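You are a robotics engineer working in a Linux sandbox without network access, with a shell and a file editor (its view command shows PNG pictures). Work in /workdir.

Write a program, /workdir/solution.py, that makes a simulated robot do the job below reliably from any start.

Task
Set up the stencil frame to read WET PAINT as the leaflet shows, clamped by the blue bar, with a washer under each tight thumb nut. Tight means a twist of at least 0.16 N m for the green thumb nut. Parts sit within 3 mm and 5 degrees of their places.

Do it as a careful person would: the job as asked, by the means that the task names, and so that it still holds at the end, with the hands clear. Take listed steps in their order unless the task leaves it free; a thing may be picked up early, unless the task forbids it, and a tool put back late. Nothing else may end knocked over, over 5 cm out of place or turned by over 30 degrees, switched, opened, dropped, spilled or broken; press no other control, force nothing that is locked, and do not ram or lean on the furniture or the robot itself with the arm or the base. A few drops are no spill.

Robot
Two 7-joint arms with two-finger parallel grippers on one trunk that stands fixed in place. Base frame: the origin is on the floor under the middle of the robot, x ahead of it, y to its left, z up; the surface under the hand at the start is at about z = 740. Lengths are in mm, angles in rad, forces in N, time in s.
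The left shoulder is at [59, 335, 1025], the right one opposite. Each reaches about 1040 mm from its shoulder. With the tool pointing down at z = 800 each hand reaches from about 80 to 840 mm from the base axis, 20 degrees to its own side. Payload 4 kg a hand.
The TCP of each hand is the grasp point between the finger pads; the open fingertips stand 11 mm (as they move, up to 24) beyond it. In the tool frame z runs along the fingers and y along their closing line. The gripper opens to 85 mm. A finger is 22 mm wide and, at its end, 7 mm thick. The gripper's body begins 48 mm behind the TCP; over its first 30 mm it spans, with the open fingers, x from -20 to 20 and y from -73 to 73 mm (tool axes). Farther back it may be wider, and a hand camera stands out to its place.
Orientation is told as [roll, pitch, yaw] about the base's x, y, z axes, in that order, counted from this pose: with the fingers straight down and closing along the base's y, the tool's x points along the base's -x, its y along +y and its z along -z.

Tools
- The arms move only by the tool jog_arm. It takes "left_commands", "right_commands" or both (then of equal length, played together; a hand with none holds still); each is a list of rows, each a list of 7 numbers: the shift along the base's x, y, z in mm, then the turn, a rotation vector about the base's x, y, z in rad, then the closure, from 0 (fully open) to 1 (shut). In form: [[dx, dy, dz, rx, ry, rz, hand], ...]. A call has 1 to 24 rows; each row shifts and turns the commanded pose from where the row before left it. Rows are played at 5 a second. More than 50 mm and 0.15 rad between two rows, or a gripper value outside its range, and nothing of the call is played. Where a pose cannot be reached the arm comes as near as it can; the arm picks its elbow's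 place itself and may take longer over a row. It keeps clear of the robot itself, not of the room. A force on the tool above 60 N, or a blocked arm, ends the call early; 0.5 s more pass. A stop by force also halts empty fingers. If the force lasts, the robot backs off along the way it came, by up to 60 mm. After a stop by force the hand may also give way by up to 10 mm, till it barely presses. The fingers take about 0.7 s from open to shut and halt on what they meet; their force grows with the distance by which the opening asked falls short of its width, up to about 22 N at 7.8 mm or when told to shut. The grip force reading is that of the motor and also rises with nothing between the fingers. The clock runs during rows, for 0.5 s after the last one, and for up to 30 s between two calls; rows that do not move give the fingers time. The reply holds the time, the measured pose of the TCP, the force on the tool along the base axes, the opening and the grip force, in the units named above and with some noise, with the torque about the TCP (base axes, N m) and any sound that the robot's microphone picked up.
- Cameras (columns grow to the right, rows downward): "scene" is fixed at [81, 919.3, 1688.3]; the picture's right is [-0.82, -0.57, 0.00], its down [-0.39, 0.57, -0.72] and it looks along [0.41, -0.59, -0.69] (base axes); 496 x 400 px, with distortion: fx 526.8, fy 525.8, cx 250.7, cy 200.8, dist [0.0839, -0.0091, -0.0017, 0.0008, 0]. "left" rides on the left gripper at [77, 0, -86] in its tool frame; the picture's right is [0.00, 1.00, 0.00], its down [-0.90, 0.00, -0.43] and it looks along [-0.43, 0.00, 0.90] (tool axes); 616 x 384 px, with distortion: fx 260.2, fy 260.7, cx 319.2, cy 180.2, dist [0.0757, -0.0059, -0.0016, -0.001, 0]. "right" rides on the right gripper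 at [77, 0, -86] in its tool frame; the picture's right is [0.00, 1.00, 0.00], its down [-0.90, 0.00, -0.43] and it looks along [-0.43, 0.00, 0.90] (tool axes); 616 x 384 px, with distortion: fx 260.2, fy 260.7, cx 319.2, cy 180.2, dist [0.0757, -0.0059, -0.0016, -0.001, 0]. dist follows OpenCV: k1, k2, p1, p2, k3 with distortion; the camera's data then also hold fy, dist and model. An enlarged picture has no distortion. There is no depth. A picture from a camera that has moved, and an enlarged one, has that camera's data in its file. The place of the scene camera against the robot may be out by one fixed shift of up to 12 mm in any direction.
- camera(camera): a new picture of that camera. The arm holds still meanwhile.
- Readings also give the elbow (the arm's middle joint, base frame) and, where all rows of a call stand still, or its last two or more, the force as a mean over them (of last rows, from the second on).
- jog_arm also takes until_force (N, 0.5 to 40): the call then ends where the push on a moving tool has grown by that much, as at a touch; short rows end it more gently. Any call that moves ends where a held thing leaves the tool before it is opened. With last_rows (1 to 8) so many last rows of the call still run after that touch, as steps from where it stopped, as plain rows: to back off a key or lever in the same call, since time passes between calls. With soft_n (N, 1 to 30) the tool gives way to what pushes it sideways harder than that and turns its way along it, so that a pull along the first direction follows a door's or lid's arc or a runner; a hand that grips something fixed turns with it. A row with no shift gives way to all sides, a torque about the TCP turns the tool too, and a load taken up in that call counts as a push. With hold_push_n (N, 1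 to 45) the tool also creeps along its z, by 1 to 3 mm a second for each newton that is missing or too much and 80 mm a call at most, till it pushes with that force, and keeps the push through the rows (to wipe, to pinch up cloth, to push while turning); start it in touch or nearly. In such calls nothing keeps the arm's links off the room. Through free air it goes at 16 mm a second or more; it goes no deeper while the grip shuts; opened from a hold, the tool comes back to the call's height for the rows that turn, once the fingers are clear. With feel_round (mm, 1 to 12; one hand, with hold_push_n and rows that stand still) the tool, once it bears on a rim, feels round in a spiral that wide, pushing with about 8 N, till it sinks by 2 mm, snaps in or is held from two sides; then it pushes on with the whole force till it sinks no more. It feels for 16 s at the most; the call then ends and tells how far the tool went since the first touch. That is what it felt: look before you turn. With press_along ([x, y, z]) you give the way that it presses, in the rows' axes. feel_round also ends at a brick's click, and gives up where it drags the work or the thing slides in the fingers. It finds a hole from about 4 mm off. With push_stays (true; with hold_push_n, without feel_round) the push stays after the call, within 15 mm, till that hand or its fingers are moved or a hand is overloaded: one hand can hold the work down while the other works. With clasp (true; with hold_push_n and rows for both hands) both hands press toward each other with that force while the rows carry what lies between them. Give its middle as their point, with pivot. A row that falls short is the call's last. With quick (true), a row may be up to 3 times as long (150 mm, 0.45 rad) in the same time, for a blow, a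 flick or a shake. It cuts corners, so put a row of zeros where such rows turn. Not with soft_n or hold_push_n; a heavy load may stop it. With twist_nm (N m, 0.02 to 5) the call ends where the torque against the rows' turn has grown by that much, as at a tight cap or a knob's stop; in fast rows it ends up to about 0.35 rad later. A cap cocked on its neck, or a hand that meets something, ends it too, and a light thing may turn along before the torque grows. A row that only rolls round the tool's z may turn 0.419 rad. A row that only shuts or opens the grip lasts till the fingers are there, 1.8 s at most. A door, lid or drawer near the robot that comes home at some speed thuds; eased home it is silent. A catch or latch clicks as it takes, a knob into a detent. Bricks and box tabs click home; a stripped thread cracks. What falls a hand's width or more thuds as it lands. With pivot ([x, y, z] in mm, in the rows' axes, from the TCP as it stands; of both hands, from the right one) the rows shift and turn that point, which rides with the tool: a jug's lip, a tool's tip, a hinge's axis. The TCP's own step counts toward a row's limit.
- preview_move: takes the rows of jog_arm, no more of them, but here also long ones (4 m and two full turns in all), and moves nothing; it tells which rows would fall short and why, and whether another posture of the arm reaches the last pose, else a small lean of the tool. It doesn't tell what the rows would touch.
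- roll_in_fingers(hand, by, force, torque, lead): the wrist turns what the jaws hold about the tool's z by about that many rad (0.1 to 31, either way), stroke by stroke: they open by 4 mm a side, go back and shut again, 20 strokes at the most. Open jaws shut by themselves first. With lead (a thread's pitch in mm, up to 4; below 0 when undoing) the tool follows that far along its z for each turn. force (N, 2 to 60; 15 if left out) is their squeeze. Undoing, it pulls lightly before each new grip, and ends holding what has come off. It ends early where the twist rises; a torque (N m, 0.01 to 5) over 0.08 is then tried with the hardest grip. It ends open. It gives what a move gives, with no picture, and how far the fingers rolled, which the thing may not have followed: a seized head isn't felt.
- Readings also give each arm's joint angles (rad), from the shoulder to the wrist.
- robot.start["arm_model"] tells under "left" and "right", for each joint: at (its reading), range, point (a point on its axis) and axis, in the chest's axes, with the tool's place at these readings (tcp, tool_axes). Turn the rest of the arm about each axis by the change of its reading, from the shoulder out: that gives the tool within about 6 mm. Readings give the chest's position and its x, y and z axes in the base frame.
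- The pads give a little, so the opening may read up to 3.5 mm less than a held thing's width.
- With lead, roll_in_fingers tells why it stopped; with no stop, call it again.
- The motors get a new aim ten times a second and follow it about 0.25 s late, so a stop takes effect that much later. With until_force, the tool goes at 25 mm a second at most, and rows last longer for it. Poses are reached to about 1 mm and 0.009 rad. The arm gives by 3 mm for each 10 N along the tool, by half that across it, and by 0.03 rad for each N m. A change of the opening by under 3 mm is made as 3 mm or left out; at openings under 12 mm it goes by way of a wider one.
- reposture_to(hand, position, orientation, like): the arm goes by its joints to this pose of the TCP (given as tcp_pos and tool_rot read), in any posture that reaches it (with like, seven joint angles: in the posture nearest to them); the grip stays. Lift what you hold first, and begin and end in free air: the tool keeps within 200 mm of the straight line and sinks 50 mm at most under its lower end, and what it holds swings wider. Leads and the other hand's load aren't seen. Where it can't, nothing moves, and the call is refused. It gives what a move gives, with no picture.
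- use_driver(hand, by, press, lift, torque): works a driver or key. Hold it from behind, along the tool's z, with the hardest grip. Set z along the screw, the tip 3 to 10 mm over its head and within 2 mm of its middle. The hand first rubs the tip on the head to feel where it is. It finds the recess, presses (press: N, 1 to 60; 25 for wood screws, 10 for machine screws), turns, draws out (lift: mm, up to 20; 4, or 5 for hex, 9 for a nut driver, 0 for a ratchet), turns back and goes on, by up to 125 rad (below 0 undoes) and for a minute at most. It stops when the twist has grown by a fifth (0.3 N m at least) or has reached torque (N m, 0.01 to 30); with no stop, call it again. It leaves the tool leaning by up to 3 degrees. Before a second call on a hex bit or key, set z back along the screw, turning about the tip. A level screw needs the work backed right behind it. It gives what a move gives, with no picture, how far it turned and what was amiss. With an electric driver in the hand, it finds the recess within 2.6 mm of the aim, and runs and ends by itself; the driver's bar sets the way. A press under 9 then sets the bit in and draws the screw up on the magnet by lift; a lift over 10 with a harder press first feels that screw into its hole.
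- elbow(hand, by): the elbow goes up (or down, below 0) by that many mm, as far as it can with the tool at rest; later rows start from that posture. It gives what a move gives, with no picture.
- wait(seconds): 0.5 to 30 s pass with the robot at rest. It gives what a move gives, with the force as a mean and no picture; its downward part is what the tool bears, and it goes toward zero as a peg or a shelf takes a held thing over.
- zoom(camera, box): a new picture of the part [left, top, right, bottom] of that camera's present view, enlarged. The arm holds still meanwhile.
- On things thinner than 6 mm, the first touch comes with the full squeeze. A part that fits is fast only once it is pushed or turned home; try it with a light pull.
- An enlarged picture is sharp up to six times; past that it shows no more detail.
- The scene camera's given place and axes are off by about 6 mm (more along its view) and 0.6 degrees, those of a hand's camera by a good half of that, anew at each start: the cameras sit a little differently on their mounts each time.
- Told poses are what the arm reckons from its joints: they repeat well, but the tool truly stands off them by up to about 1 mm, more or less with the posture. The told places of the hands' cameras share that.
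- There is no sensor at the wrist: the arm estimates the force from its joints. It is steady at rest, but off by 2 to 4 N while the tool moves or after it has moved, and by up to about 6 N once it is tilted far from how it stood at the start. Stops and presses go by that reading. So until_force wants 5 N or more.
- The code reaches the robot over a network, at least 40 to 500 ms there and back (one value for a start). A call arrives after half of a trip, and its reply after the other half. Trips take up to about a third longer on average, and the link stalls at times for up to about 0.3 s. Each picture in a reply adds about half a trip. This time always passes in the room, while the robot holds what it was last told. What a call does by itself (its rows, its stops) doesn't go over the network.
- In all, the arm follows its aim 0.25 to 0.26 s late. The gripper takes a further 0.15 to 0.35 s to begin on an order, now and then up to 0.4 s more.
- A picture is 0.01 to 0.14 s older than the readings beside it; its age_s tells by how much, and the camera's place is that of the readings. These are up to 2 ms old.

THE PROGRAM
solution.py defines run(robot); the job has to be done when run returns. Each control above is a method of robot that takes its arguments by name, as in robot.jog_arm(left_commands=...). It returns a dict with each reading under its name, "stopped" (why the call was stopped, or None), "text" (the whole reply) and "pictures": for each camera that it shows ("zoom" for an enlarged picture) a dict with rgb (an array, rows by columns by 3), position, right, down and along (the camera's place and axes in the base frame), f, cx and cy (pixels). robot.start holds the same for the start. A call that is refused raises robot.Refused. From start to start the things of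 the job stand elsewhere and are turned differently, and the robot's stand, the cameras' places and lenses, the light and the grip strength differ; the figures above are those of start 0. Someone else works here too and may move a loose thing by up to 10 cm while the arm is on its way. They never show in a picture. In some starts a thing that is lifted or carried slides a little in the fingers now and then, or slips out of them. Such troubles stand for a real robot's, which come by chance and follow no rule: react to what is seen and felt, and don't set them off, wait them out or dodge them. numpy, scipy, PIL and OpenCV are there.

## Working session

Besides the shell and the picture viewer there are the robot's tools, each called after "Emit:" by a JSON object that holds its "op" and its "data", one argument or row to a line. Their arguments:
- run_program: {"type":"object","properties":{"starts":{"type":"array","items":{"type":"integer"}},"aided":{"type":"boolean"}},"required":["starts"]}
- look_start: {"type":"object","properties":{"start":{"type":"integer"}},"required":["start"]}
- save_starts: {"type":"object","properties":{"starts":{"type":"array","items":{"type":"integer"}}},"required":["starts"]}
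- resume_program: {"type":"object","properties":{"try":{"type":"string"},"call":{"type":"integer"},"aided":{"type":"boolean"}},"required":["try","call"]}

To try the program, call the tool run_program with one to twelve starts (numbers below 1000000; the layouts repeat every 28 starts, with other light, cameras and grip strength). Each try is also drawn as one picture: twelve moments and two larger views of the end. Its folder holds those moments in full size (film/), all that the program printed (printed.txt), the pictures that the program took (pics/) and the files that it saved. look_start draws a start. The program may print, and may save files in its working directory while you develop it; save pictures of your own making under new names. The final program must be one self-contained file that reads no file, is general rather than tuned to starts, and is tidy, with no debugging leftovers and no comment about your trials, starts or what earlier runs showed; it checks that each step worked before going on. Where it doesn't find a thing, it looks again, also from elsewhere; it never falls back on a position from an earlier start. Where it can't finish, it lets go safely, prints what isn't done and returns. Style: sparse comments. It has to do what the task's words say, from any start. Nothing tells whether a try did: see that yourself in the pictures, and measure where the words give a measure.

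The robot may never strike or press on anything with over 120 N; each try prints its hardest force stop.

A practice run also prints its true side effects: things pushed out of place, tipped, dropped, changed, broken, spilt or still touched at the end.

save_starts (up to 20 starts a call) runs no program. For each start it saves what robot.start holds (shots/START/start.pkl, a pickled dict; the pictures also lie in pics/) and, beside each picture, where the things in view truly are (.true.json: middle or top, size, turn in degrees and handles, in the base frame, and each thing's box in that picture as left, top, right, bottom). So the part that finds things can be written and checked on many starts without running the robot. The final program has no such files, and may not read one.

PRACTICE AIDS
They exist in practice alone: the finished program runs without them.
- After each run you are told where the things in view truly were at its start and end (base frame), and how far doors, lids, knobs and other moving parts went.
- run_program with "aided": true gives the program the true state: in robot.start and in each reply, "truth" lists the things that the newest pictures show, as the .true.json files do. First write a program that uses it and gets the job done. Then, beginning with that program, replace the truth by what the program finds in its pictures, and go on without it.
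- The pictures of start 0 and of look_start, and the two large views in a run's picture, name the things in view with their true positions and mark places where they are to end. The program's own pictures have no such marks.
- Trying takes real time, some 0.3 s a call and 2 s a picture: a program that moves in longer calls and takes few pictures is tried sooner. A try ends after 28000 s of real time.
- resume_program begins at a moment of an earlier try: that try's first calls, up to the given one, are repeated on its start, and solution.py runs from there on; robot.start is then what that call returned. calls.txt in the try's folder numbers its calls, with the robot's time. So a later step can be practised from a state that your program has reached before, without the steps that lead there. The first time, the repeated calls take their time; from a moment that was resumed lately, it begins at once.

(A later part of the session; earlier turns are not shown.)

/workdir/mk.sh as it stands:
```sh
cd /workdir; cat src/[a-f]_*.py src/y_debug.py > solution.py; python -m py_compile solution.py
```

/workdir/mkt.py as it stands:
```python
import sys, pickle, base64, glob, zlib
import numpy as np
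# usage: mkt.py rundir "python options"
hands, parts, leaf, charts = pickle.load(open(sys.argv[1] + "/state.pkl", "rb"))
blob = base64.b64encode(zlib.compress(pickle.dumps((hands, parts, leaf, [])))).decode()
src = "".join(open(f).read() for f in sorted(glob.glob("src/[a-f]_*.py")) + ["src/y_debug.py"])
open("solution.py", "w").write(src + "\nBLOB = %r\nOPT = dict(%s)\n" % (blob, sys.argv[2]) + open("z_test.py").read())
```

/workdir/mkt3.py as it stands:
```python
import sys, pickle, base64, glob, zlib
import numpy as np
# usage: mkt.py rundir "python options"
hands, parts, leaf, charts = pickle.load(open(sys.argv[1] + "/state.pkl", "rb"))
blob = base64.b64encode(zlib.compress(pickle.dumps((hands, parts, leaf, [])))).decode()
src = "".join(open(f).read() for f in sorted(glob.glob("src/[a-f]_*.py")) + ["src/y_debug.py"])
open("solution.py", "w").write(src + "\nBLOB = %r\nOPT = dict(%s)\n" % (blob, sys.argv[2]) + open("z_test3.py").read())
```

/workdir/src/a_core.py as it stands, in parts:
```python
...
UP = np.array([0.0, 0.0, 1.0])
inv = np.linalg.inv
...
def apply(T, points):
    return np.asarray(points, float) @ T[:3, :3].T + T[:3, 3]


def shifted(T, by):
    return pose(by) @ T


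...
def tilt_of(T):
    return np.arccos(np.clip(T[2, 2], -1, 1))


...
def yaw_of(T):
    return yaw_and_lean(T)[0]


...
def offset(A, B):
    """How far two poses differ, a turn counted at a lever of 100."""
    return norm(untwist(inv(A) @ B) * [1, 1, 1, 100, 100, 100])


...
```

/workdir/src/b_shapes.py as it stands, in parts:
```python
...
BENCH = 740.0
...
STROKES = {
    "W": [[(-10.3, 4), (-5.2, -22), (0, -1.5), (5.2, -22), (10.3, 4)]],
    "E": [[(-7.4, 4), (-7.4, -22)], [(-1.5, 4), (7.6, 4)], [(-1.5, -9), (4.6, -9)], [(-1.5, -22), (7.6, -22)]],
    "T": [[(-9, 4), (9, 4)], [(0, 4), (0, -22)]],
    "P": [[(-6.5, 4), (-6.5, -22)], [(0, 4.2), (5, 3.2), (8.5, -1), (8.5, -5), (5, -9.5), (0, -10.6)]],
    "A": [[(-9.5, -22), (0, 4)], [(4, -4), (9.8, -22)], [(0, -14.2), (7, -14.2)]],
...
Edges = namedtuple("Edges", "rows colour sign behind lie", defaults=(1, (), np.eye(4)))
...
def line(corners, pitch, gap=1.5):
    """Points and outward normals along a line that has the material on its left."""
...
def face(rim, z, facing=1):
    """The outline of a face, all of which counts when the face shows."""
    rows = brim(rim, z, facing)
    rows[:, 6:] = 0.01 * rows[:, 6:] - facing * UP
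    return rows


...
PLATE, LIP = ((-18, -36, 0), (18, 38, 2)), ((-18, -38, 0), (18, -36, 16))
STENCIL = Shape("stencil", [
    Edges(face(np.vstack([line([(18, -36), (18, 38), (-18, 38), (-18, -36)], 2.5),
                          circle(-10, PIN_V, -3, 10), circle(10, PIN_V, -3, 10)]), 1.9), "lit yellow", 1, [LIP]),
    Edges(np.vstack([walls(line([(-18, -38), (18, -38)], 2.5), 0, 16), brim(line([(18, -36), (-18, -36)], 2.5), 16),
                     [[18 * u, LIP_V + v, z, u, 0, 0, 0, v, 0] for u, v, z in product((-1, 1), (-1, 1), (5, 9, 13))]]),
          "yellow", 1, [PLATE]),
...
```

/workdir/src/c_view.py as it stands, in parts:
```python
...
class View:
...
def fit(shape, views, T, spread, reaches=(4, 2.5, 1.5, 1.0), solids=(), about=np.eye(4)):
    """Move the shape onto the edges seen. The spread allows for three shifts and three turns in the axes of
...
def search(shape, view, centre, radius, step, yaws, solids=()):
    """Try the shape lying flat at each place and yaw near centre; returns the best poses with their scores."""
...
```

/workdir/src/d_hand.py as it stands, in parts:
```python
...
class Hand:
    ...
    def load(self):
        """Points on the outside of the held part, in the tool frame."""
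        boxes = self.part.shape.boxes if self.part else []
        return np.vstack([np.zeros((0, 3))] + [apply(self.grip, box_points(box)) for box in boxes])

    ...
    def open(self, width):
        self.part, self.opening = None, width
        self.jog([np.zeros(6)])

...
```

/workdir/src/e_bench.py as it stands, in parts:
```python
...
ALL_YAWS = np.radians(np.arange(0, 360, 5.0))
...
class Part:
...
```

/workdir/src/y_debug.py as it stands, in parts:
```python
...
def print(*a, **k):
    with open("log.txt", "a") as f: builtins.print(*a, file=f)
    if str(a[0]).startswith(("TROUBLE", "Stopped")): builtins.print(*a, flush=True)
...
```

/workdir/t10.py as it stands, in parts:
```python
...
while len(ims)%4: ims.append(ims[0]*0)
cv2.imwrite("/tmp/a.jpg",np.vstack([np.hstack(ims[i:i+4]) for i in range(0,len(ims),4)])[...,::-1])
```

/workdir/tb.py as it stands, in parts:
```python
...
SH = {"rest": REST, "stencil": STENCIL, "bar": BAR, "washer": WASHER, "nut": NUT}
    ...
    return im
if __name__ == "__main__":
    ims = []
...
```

Emit:
{"op": "resume_program", "data": {
  "try": "runs/046_start46",
  "call": 185,
  "aided": true
}}

```text
start 46: the program ran to its end; ended at 390 s after 80 calls; force stops 0; side effects: none; picture: runs/054_start46/film.png
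truly, at the start (base frame, mm): stencil frame middle [553.0, 186.0, 761.0], turned -88.0 degrees; letter stencil middle [688.0, 70.0, 748.0], turned -93.0 degrees; letter stencil middle [692.0, 355.0, 748.0], turned -100.0 degrees; letter stencil middle [751.0, -148.0, 748.0], turned -142.0 degrees; blank stencil middle [697.0, 221.0, 748.0], turned -92.0 degrees; letter stencil middle [682.0, 571.0, 748.0], turned -79.0 degrees; letter stencil middle [672.0, -6.0, 748.0], turned -78.0 degrees; letter stencil middle [680.0, 292.0, 748.0], turned -87.0 degrees; letter stencil middle [734.0, 440.0, 748.0], turned -79.0 degrees; letter stencil middle [664.0, 147.0, 748.0], turned -96.0 degrees; blue clamp bar middle [411.0, 100.0, 746.0], turned -104.0 degrees; steel washer middle [592.0, 456.0, 757.0], turned 110.0 degrees; steel washer middle [611.0, -97.0, 757.0], turned 71.0 degrees; green thumb nut middle [424.0, 421.0, 748.0], turned 118.0 degrees; green thumb nut middle [426.0, -155.0, 748.0], turned -84.0 degrees; washer rest middle [611.0, -97.0, 748.0], turned -109.0 degrees
truly, at the end (base frame, mm): stencil frame middle [553.0, 186.0, 761.0], turned -88.0 degrees; letter stencil middle [547.0, 335.0, 759.0], turned -88.0 degrees; letter stencil middle [548.0, 297.0, 759.0], turned -88.0 degrees; letter stencil middle [543.0, 198.0, 769.0], turned -73.0 degrees; blank stencil middle [551.0, 224.0, 759.0], turned -88.0 degrees; letter stencil middle [553.0, 186.0, 759.0], turned -88.0 degrees; letter stencil middle [673.0, 262.0, 750.0], turned 125.0 degrees; letter stencil middle [680.0, 292.0, 748.0], turned -87.0 degrees; letter stencil middle [531.0, 332.0, 770.0], turned -88.0 degrees; letter stencil middle [550.0, 260.0, 759.0], turned -88.0 degrees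; blue clamp bar middle [411.0, 100.0, 746.0], turned -104.0 degrees; steel washer middle [592.0, 456.0, 757.0], turned 110.0 degrees; steel washer middle [611.0, -97.0, 757.0], turned 71.0 degrees; green thumb nut middle [424.0, 421.0, 748.0], turned 118.0 degrees; green thumb nut middle [426.0, -155.0, 748.0], turned -84.0 degrees; stencil leaflet middle [850.0, 139.0, 873.0], turned -90.0 degrees
TROUBLE case 'N' {'name': 'letter stencil', 'centre': [531.0, 332.0, 770.0], 'size': [36.0, 76.0, 16.0], 'yaw': -88.0, 'tilt': 14, 'foot_top_z': [753.0, 787.0]}
TROUBLE case 'T' {'name': 'letter stencil', 'centre': [543.0, 198.0, 769.0], 'size': [36.0, 76.0, 16.0], 'yaw': -73.0, 'tilt': 12, 'foot_top_z': [753.0, 786.0]}
TROUBLE case 'A' {'name': 'letter stencil', 'centre': [673.0, 262.0, 750.0], 'size': [36.0, 76.0, 16.0], 'yaw': 125.0, 'tilt': 2, 'foot_top_z': [740.0, 759.0]}
```

```bash
cd /workdir && python mkt3.py runs/046_start44 "done=5, seed=7, order='ATIN'"
```

```text
(no output)
```

Emit:
{"op": "resume_program", "data": {
  "try": "runs/046_start44",
  "call": 186,
  "aided": true
}}

```text
start 44: the program crashed; ended at 273 s after 26 calls; force stops 0; side effects: st plate2 is still touched; picture: runs/055_start44/film.png
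truly, at the start (base frame, mm): stencil frame middle [610.0, 151.0, 761.0], turned -90.0 degrees; letter stencil middle [738.0, 22.0, 748.0], turned -101.0 degrees; letter stencil middle [721.0, 293.0, 748.0], turned -82.0 degrees; letter stencil middle [752.0, -143.0, 748.0], turned 44.0 degrees; blank stencil middle [718.0, 155.0, 748.0], turned -86.0 degrees; letter stencil middle [596.0, 497.0, 748.0], turned 80.0 degrees; letter stencil middle [743.0, -49.0, 748.0], turned -100.0 degrees; letter stencil middle [730.0, 235.0, 748.0], turned -89.0 degrees; letter stencil middle [718.0, 400.0, 748.0], turned -64.0 degrees; letter stencil middle [748.0, 82.0, 748.0], turned -87.0 degrees; blue clamp bar middle [501.0, 152.0, 746.0], turned -98.0 degrees; steel washer middle [640.0, 428.0, 757.0], turned 90.0 degrees; steel washer middle [629.0, -121.0, 757.0], turned 75.0 degrees; green thumb nut middle [530.0, 394.0, 748.0], turned 51.0 degrees; green thumb nut middle [562.0, -125.0, 748.0], turned 114.0 degrees; washer rest middle [640.0, 428.0, 748.0], turned -90.0 degrees
truly, at the end (base frame, mm): stencil frame middle [610.0, 151.0, 761.0], turned -90.0 degrees; letter stencil middle [609.0, 299.0, 759.0], turned -90.0 degrees; letter stencil middle [609.0, 262.0, 759.0], turned -90.0 degrees; letter stencil middle [683.0, 5.0, 799.0], turned 101.0 degrees; blank stencil middle [610.0, 188.0, 759.0], turned -90.0 degrees; letter stencil middle [610.0, 150.0, 759.0], turned -90.0 degrees; letter stencil middle [667.0, 281.0, 755.0], turned 1.0 degrees; letter stencil middle [730.0, 235.0, 748.0], turned -89.0 degrees; letter stencil middle [718.0, 400.0, 748.0], turned -64.0 degrees; letter stencil middle [609.0, 225.0, 759.0], turned -91.0 degrees; blue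 clamp bar middle [501.0, 152.0, 746.0], turned -98.0 degrees; steel washer middle [640.0, 428.0, 757.0], turned 90.0 degrees; steel washer middle [629.0, -121.0, 757.0], turned 75.0 degrees; green thumb nut middle [530.0, 394.0, 748.0], turned 51.0 degrees; green thumb nut middle [562.0, -125.0, 748.0], turned 114.0 degrees; washer rest middle [629.0, -121.0, 748.0], turned -105.0 degrees
Traceback (most recent call last):
  File "solution.py", line 1714, in run
    job.travel(hand, shifted(goal, -2.5 * way))
    ~~~~~~~~~~^^^^^^^^^^^^^^^^^^^^^^^^^^^^^^^^^
  File "solution.py", line 812, in travel
    self.fly(hand, goal)
    ~~~~~~~~^^^^^^^^^^^^
  File "solution.py", line 822, in fly
    self.cross(hand, goal)
    ~~~~~~~~~~^^^^^^^^^^^^
  File "solution.py", line 838, in cross
    hand.move(stop, *((25, 0.08) if long_load else ()))
    ~~~~~~~~~^^^^^^^^^^^^^^^^^^^^^^^^^^^^^^^^^^^^^^^^^^
  File "solution.py", line 656, in move
    raise Trouble("the %s arm can't reach the pose" % self.name)
<run_path>.Trouble: the right arm can't reach the pose
```

```bash
cd /workdir && python mkt3.py runs/046_start44 "done=5, seed=8, order='NTAI'"
```

```text
(no output)
```

Emit:
{"op": "resume_program", "data": {
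  "try": "runs/046_start44",
  "call": 186,
  "aided": true
}}

```text
start 44: the program crashed; ended at 268 s after 25 calls; force stops 0; side effects: st plate2 is still touched; picture: runs/056_start44/film.png
truly, at the start (base frame, mm): stencil frame middle [610.0, 151.0, 761.0], turned -90.0 degrees; letter stencil middle [738.0, 22.0, 748.0], turned -101.0 degrees; letter stencil middle [721.0, 293.0, 748.0], turned -82.0 degrees; letter stencil middle [752.0, -143.0, 748.0], turned 44.0 degrees; blank stencil middle [718.0, 155.0, 748.0], turned -86.0 degrees; letter stencil middle [596.0, 497.0, 748.0], turned 80.0 degrees; letter stencil middle [743.0, -49.0, 748.0], turned -100.0 degrees; letter stencil middle [730.0, 235.0, 748.0], turned -89.0 degrees; letter stencil middle [718.0, 400.0, 748.0], turned -64.0 degrees; letter stencil middle [748.0, 82.0, 748.0], turned -87.0 degrees; blue clamp bar middle [501.0, 152.0, 746.0], turned -98.0 degrees; steel washer middle [640.0, 428.0, 757.0], turned 90.0 degrees; steel washer middle [629.0, -121.0, 757.0], turned 75.0 degrees; green thumb nut middle [530.0, 394.0, 748.0], turned 51.0 degrees; green thumb nut middle [562.0, -125.0, 748.0], turned 114.0 degrees; washer rest middle [640.0, 428.0, 748.0], turned -90.0 degrees
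truly, at the end (base frame, mm): stencil frame middle [610.0, 151.0, 761.0], turned -90.0 degrees; letter stencil middle [609.0, 299.0, 759.0], turned -90.0 degrees; letter stencil middle [609.0, 262.0, 759.0], turned -90.0 degrees; letter stencil middle [638.0, 41.0, 799.0], turned 137.0 degrees; blank stencil middle [610.0, 188.0, 759.0], turned -90.0 degrees; letter stencil middle [610.0, 150.0, 759.0], turned -90.0 degrees; letter stencil middle [743.0, -49.0, 748.0], turned -100.0 degrees; letter stencil middle [730.0, 235.0, 748.0], turned -89.0 degrees; letter stencil middle [659.0, 290.0, 760.0], turned -92.0 degrees; letter stencil middle [609.0, 225.0, 759.0], turned -91.0 degrees; blue clamp bar middle [501.0, 152.0, 746.0], turned -98.0 degrees; steel washer middle [640.0, 428.0, 757.0], turned 90.0 degrees; steel washer middle [629.0, -121.0, 757.0], turned 75.0 degrees; green thumb nut middle [530.0, 394.0, 748.0], turned 51.0 degrees; washer rest middle [629.0, -121.0, 748.0], turned -105.0 degrees; stencil leaflet middle [913.0, 163.0, 873.0], turned -91.0 degrees
Traceback (most recent call last):
  File "solution.py", line 1714, in run
    job.travel(hand, shifted(goal, -2.5 * way))
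    ~~~~~~~~~~^^^^^^^^^^^^^^^^^^^^^^^^^^^^^^^^^
  File "solution.py", line 812, in travel
    self.fly(hand, goal)
    ~~~~~~~~^^^^^^^^^^^^
  File "solution.py", line 822, in fly
    self.cross(hand, goal)
    ~~~~~~~~~~^^^^^^^^^^^^
  File "solution.py", line 838, in cross
    hand.move(stop, *((25, 0.08) if long_load else ()))
    ~~~~~~~~~^^^^^^^^^^^^^^^^^^^^^^^^^^^^^^^^^^^^^^^^^^
  File "solution.py", line 656, in move
    raise Trouble("the %s arm can't reach the pose" % self.name)
<run_path>.Trouble: the right arm can't reach the pose
```

```bash
cd /workdir && sh mk.sh; ls runs/*/heap.pkl
```

```text
runs/049_start42/heap.pkl
runs/050_start42/heap.pkl
runs/051_start45/heap.pkl
runs/053_start46/heap.pkl
runs/054_start46/heap.pkl
```

```bash
cd /workdir && cat > hp.py <<'EOF'
from tb import *
CASES = [c for f in sorted(glob.glob("runs/*/heap.pkl")) for c in pickle.load(open(f, "rb"))]
def view(p):
    v = View.__new__(View); v.picture, v.T, v.tool, v.tint, v.fingers = p
    v.f = v.picture["f"]; v.size = np.array(v.picture["rgb"].shape[1::-1]); v.margin = 0.9; v.layers = {}
    return v
def known(c):
    out = []
    for name, T, key, rest, seat in c["known"]:
        p = Part(SH[name], T, key if name == "stencil" else None, rest); p.seat = seat; out.append(p)
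    return out
def sheet(ims, n, path="/tmp/a.jpg"):
    ims = list(ims)
    while len(ims) % n: ims.append(ims[0] * 0)
    cv2.imwrite(path, np.vstack([np.hstack(ims[i:i + n]) for i in range(0, len(ims), n)])[..., ::-1], [cv2.IMWRITE_JPEG_QUALITY, 90])
if __name__ == "__main__":
    ims = []
    for k, c in enumerate(CASES):
        im = cv2.resize(c["views"][k % 3][2][0]["rgb"], (480, 300), interpolation=cv2.INTER_AREA).copy()
        cv2.putText(im, "%d %s tilt %d" % (k, c["key"], c["truth"]["tilt"]), (5, 22), 0, 0.7, (255, 0, 0), 2); ims.append(im)
    sheet(ims, 4); print(c["views"][0][2][0]["rgb"].shape, c["views"][0][2][0]["f"])
EOF
python hp.py
```

```text
(no output)
```

View /tmp/a.jpg

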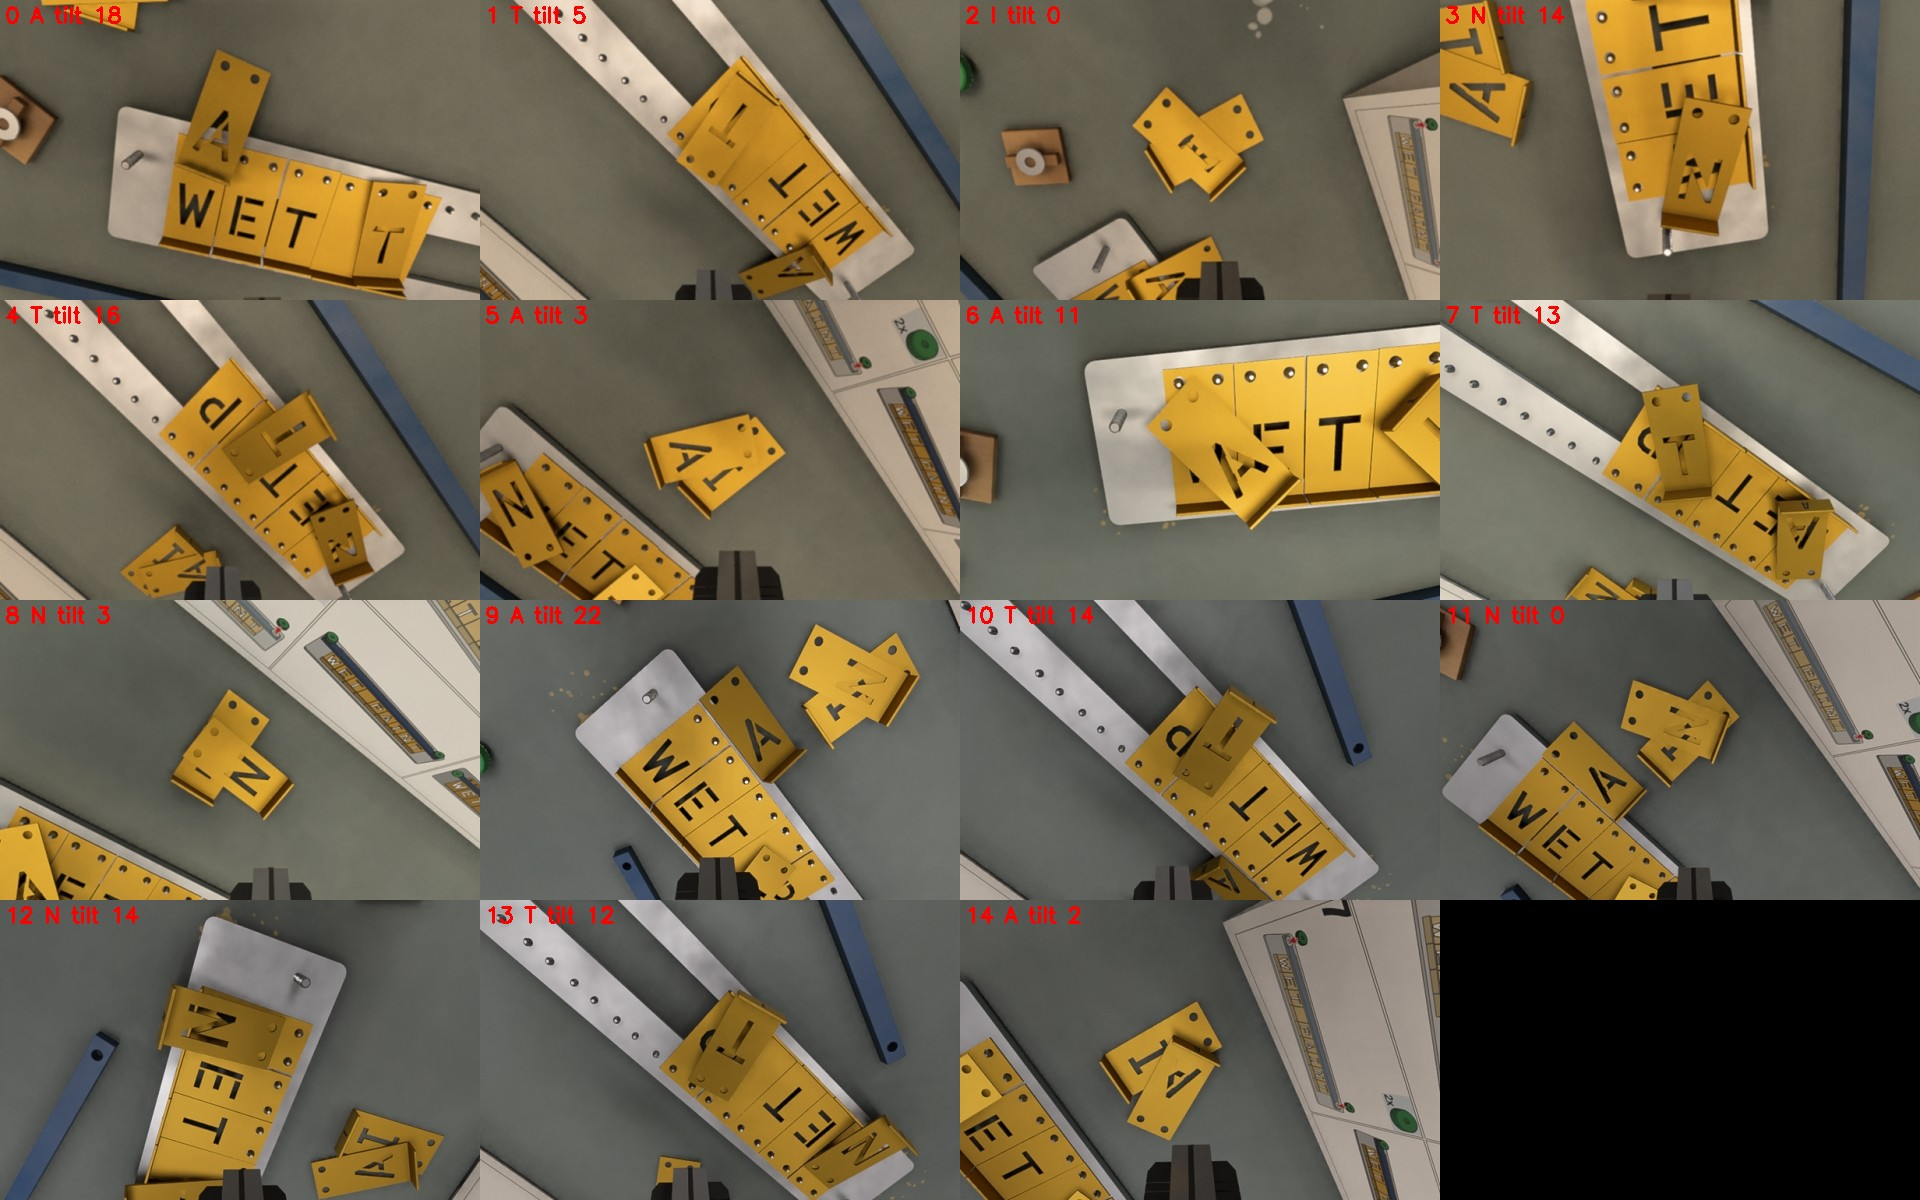

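```bash
cd /workdir && cat > hp2.py <<'EOF'
from hp import *
def lettered(letter):
    cuts = [line(way, 2.5, 2) for stroke in STROKES[letter] for way in (stroke, stroke[::-1])]
    cuts = [Edges(face(np.c_[cut[:, :2] + 1.8 * cut[:, 2:], -cut[:, 2:]], 2), "any", 1, [LIP]) for cut in [np.vstack(cuts)]] if cuts else []
    return STENCIL._replace(edges=[edges._replace(colour="any") for edges in STENCIL.edges] + cuts)
def views_of(c):
    out = []
    first = c["views"][0][0]
    for name, wide, zoom in c["views"]:
        v = view(zoom)
        agree = c["frames"][first == "right"] @ inv(c["frames"][name == "right"])
        v.T = agree @ v.T; v.fingers = [(agree @ T, b) for T, b in v.fingers]
        out.append(v)
    return out
def err(c, T):
    t = c["truth"]
    return np.round(np.r_[apply(T, (0, 0, 8)) - t["centre"], (np.degrees(yaw_of(T)) - t["yaw"] + 180) % 360 - 180, np.degrees(tilt_of(T)) - t["tilt"]], 0)
if __name__ == "__main__":
  for k, c in enumerate(CASES):
    shape, vs = lettered(c["key"]), views_of(c)
    place = np.r_[c["at"][:2, 3], BENCH]
    t = time.time(); out = []
    for v in vs:
        for h in (4, 18):
            r = search(shape, v, place + h * UP, 80, 1.5, ALL_YAWS)
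            hit = [(i, round(float(s), 2)) for i, (s, T) in enumerate(r) if abs(err(c, T)[[0, 1]]).max() < 12 and abs(err(c, T)[3]) < 15]
            out.append((hit[:1], round(float(r[0][0]), 2)))
    print(k, c["key"], [n for n, *_ in c["views"]], out, "%.1fs" % (time.time() - t), flush=True)
EOF
python hp2.py
```

```text
(no output)
```

```bash
cd /workdir && python hp.py; python -c "
import hp; print(len(hp.CASES))"; python hp2.py; echo rc $?; tail -5 log.txt
```

```text
15
rc 0
10 T ['left', 'left', 'left'] [([(1, 0.69)], 0.73), ([(1, 0.7)], 0.72), ([(1, 0.73)], 0.74), ([(0, 0.76)], 0.76), ([(1, 0.75)], 0.75), ([(0, 0.76)], 0.76)] 0.8s
11 N ['left', 'left', 'left'] [([(1, 0.64)], 0.87), ([], 0.81), ([(1, 0.72)], 0.88), ([(1, 0.68)], 0.87), ([(1, 0.64)], 0.86), ([(1, 0.62)], 0.82)] 0.8s
12 N ['left', 'left', 'left'] [([(0, 0.74)], 0.74), ([(0, 0.76)], 0.76), ([(0, 0.76)], 0.76), ([(0, 0.77)], 0.77), ([(0, 0.76)], 0.76), ([(0, 0.8)], 0.8)] 0.8s
13 T ['left', 'left', 'left'] [([], 0.62), ([], 0.64), ([(2, 0.65)], 0.74), ([(1, 0.67)], 0.75), ([(1, 0.73)], 0.75), ([(0, 0.75)], 0.75)] 0.8s
14 A ['left', 'left', 'left'] [([(0, 0.83)], 0.83), ([(0, 0.82)], 0.82), ([(0, 0.8)], 0.8), ([(0, 0.79)], 0.79), ([(0, 0.85)], 0.85), ([(0, 0.83)], 0.83)] 0.8s
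```

```bash
cd /workdir && tail -15 log.txt; rm log.txt; echo "print = builtins.print" > /tmp/l && sed -i '3r /tmp/l' tb.py && sed -n 1,6p tb.py
```

```text
0 A ['left', 'left', 'left'] [([(0, 0.82)], 0.82), ([(1, 0.79)], 0.83), ([(0, 0.76)], 0.76), ([(2, 0.71)], 0.79), ([(0, 0.82)], 0.82), ([(1, 0.76)], 0.79)] 0.8s
1 T ['left', 'left', 'left'] [([(1, 0.75)], 0.82), ([(1, 0.75)], 0.77), ([(1, 0.66)], 0.79), ([(1, 0.66)], 0.83), ([(3, 0.57)], 0.76), ([(3, 0.59)], 0.76)] 0.7s
2 I ['left', 'left', 'left'] [([(1, 0.72)], 0.78), ([(1, 0.69)], 0.77), ([(0, 0.73)], 0.73), ([(0, 0.72)], 0.72), ([(0, 0.76)], 0.76), ([(0, 0.74)], 0.74)] 0.7s
3 N ['left', 'left', 'left'] [([(0, 0.71)], 0.71), ([(0, 0.7)], 0.7), ([(0, 0.72)], 0.72), ([(0, 0.7)], 0.7), ([], 0.64), ([], 0.65)] 0.8s
4 T ['left', 'left', 'left'] [([(2, 0.68)], 0.84), ([(1, 0.75)], 0.83), ([(2, 0.71)], 0.81), ([(2, 0.7)], 0.83), ([(2, 0.63)], 0.84), ([(2, 0.67)], 0.85)] 0.7s
5 A ['left', 'left', 'left'] [([(0, 0.78)], 0.78), ([(0, 0.76)], 0.76), ([(0, 0.8)], 0.8), ([(0, 0.75)], 0.75), ([(0, 0.81)], 0.81), ([(0, 0.74)], 0.74)] 0.8s
6 A ['left', 'left', 'left'] [([(0, 0.67)], 0.67), ([(0, 0.73)], 0.73), ([(0, 0.73)], 0.73), ([(0, 0.73)], 0.73), ([(0, 0.73)], 0.73), ([(0, 0.81)], 0.81)] 0.8s
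7 T ['left', 'left', 'left'] [([(0, 0.82)], 0.82), ([(0, 0.86)], 0.86), ([(1, 0.75)], 0.78), ([(1, 0.74)], 0.78), ([(1, 0.72)], 0.79), ([(0, 0.84)], 0.84)] 0.7s
8 N ['left', 'left', 'left'] [([(0, 0.77)], 0.77), ([(0, 0.75)], 0.75), ([(0, 0.83)], 0.83), ([(0, 0.78)], 0.78), ([(0, 0.82)], 0.82), ([(0, 0.74)], 0.74)] 0.8s
9 A ['left', 'left', 'left'] [([(0, 0.95)], 0.95), ([(0, 0.9)], 0.9), ([(0, 0.88)], 0.88), ([(1, 0.83)], 0.87), ([(0, 0.95)], 0.95), ([(0, 0.9)], 0.9)] 0.8s
10 T ['left', 'left', 'left'] [([(1, 0.69)], 0.73), ([(1, 0.7)], 0.72), ([(1, 0.73)], 0.74), ([(0, 0.76)], 0.76), ([(1, 0.75)], 0.75), ([(0, 0.76)], 0.76)] 0.8s
11 N ['left', 'left', 'left'] [([(1, 0.64)], 0.87), ([], 0.81), ([(1, 0.72)], 0.88), ([(1, 0.68)], 0.87), ([(1, 0.64)], 0.86), ([(1, 0.62)], 0.82)] 0.8s
12 N ['left', 'left', 'left'] [([(0, 0.74)], 0.74), ([(0, 0.76)], 0.76), ([(0, 0.76)], 0.76), ([(0, 0.77)], 0.77), ([(0, 0.76)], 0.76), ([(0, 0.8)], 0.8)] 0.8s
13 T ['left', 'left', 'left'] [([], 0.62), ([], 0.64), ([(2, 0.65)], 0.74), ([(1, 0.67)], 0.75), ([(1, 0.73)], 0.75), ([(0, 0.75)], 0.75)] 0.8s
14 A ['left', 'left', 'left'] [([(0, 0.83)], 0.83), ([(0, 0.82)], 0.82), ([(0, 0.8)], 0.8), ([(0, 0.79)], 0.79), ([(0, 0.85)], 0.85), ([(0, 0.83)], 0.83)] 0.8s
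import pickle, glob, sys, time
import numpy as np
for f in sorted(glob.glob("src/[a-f]_*.py")) + ["src/y_debug.py"]: exec(open(f).read())
print = builtins.print
SH = {"rest": REST, "stencil": STENCIL, "bar": BAR, "washer": WASHER, "nut": NUT}
def state(path):
```

```bash
cd /workdir && cat > hp3.py <<'EOF'
from hp2 import *
from multiprocessing import Pool
def one(k):
    c = CASES[k]
    shape, vs = lettered(c["key"]), views_of(c)
    place = np.r_[c["at"][:2, 3], BENCH]
    kn = [p.T for p in known(c) if p.shape is STENCIL] + [d["guess"] for d in CASES if d is not c and d["known"][0][1] is c["known"][0][1]]
    t = time.time(); fits = []
    for v in vs:
        for _, T in search(shape, v, place + 12 * UP, 90, 1.5, ALL_YAWS)[:4]:
            if any(offset(T, K) < 16 for K in kn if 0): continue
            sight = v.T[:3, 3] - T[:3, 3]
            for h in (-9, 1, 11):
                fits.append(fit(shape, vs, shifted(T, sight * h / sight[2]), [4, 4, 6, 0.15, 0.15, 0.08], REACH))
    good = [f for f in fits if abs(err(c, f.T)[:3]).max() <= 3 and abs(err(c, f.T)[3:]).max() <= 4]
    bad = [f for f in fits if not any(f is g for g in good) and min(offset(f.T, K) for K in kn) > 8]
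    g = max(good, key=lambda f: f.quality, default=None); b = max(bad, key=lambda f: f.quality)
    return "%d %s good %d %s %s | bad %.2f %s d%.0f  %.1fs" % (k, c["key"], len(good), g and round(g.quality, 2), g and err(c, g.T), b.quality, err(c, b.T), min(offset(b.T, K) for K in kn), time.time() - t)
REACH = eval(sys.argv[1])
with Pool(4) as p:
    for s in p.imap(one, range(len(CASES))): print(s, flush=True)
EOF
nproc; OMP_NUM_THREADS=1 python hp3.py "(5,4,3,2,1.5,1)"
```

```text
2
0 A good 8 0.7 [ 1. -0. -1. -0.  2.] | bad 0.61 [-53. -68.  -4.   9. -13.] d9  4.4s
1 T good 8 0.72 [ 0. -0. -0. -0. -1.] | bad 0.66 [-5. 63. -7. -8.  2.] d13  4.2s
2 I good 8 0.62 [-1.  0. -0. -0.  3.] | bad 0.51 [ -62.  -87.    3. -114.   17.] d31  4.2s
3 N good 5 0.73 [ 0. -0. -1. -0.  1.] | bad 0.42 [ 1.  1. -6.  2. -5.] d188  4.6s
4 T good 7 0.75 [ 1.  0.  1.  0. -0.] | bad 0.67 [ 2. -0. -0.  0.  5.] d47  4.4s
5 A good 7 0.67 [ 0.  0. -2. -0. -1.] | bad 0.41 [  7. -27.   2.  26.  15.] d31  4.3s
6 A good 5 0.76 [1. 1. 0. 1. 0.] | bad 0.62 [ 0.  1. -4.  1.  6.] d79  4.4s
7 T good 6 0.76 [ 1. -0. -0.  1. -1.] | bad 0.70 [ 13.  95. -10. 136.  -8.] d8  4.4s
8 N good 6 0.78 [0. 1. 0. 1. 0.] | bad 0.59 [0. 1. 6. 1. 2.] d153  4.2s
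9 A good 8 0.84 [ 1.  0. -0.  0. -1.] | bad 0.67 [-56. -20.   2. -90. -17.] d10  4.3s
10 T good 8 0.84 [ 1. -1. -0.  1.  0.] | bad 0.49 [ 2. -1. -5. -1.  6.] d49  4.5s
11 N good 5 0.63 [ 1.  0. -0. -1.  2.] | bad 0.62 [-71.  13.   3. -27.  20.] d36  4.8s
12 N good 5 0.82 [ 2.  0. -0.  0. -0.] | bad 0.59 [ 19. -35.  -9.   0.  -9.] d9  3.5s
13 T good 6 0.83 [ 1. -1.  0.  0. -1.] | bad 0.52 [  4. -70. -11.  75. -10.] d168  3.2s
14 A good 6 0.72 [ 1. -0. -2.  0.  0.] | bad 0.46 [-1. -0.  4. -0.  8.] d261  3.3s
```

```bash
cd /workdir && ls && wc -l src/*.py && cat mk.sh && cat ed.py
```

```text
__pycache__
base.py
cal.pkl
cal0.npy
dat.py
e1.py
e2.py
ed.py
hp.py
hp2.py
hp3.py
lay.py
mk.sh
mkt.py
mkt2.py
mkt3.py
mo.py
montage.py
off.py
pics
rep.py
runs
shots
sol_029.py
sol_034.py
sol_044.py
sol_045.py
solution.py
src
src_bak1
src_bak2
src_bak3
src_bak4
src_bak5
src_bak6
start0
t1.py
t10.py
t2.py
t3.py
t4.py
t5.py
t6.py
t7.py
t8.py
t9.py
tb.py
z_test.py
z_test2.py
z_test3.py
  108 src/a_core.py
  155 src/b_shapes.py
  279 src/c_view.py
  169 src/d_hand.py
  327 src/e_bench.py
  593 src/f_job.py
   48 src/y_debug.py
 1679 total
cd /workdir; cat src/[a-f]_*.py src/y_debug.py > solution.py; python -m py_compile solution.py
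def sub(path, old, new):
    path = "src/" + {"a": "a_core", "b": "b_shapes", "c": "c_view", "d": "d_hand", "e": "e_bench", "f": "f_job", "y": "y_debug"}[path] + ".py"
    s = open(path).read()
    assert s.count(old) == 1, (path, old, s.count(old))
    open(path, "w").write(s.replace(old, new))
def between(path, start, end, new):
    path = "src/" + {"a": "a_core", "b": "b_shapes", "c": "c_view", "d": "d_hand", "e": "e_bench", "f": "f_job", "y": "y_debug"}[path] + ".py"
    s = open(path).read()
    assert s.count(start) == 1, (path, start, s.count(start))
    i = s.index(start); j = s.index(end, i)
    open(path, "w").write(s[:i] + new + s[j:])
```

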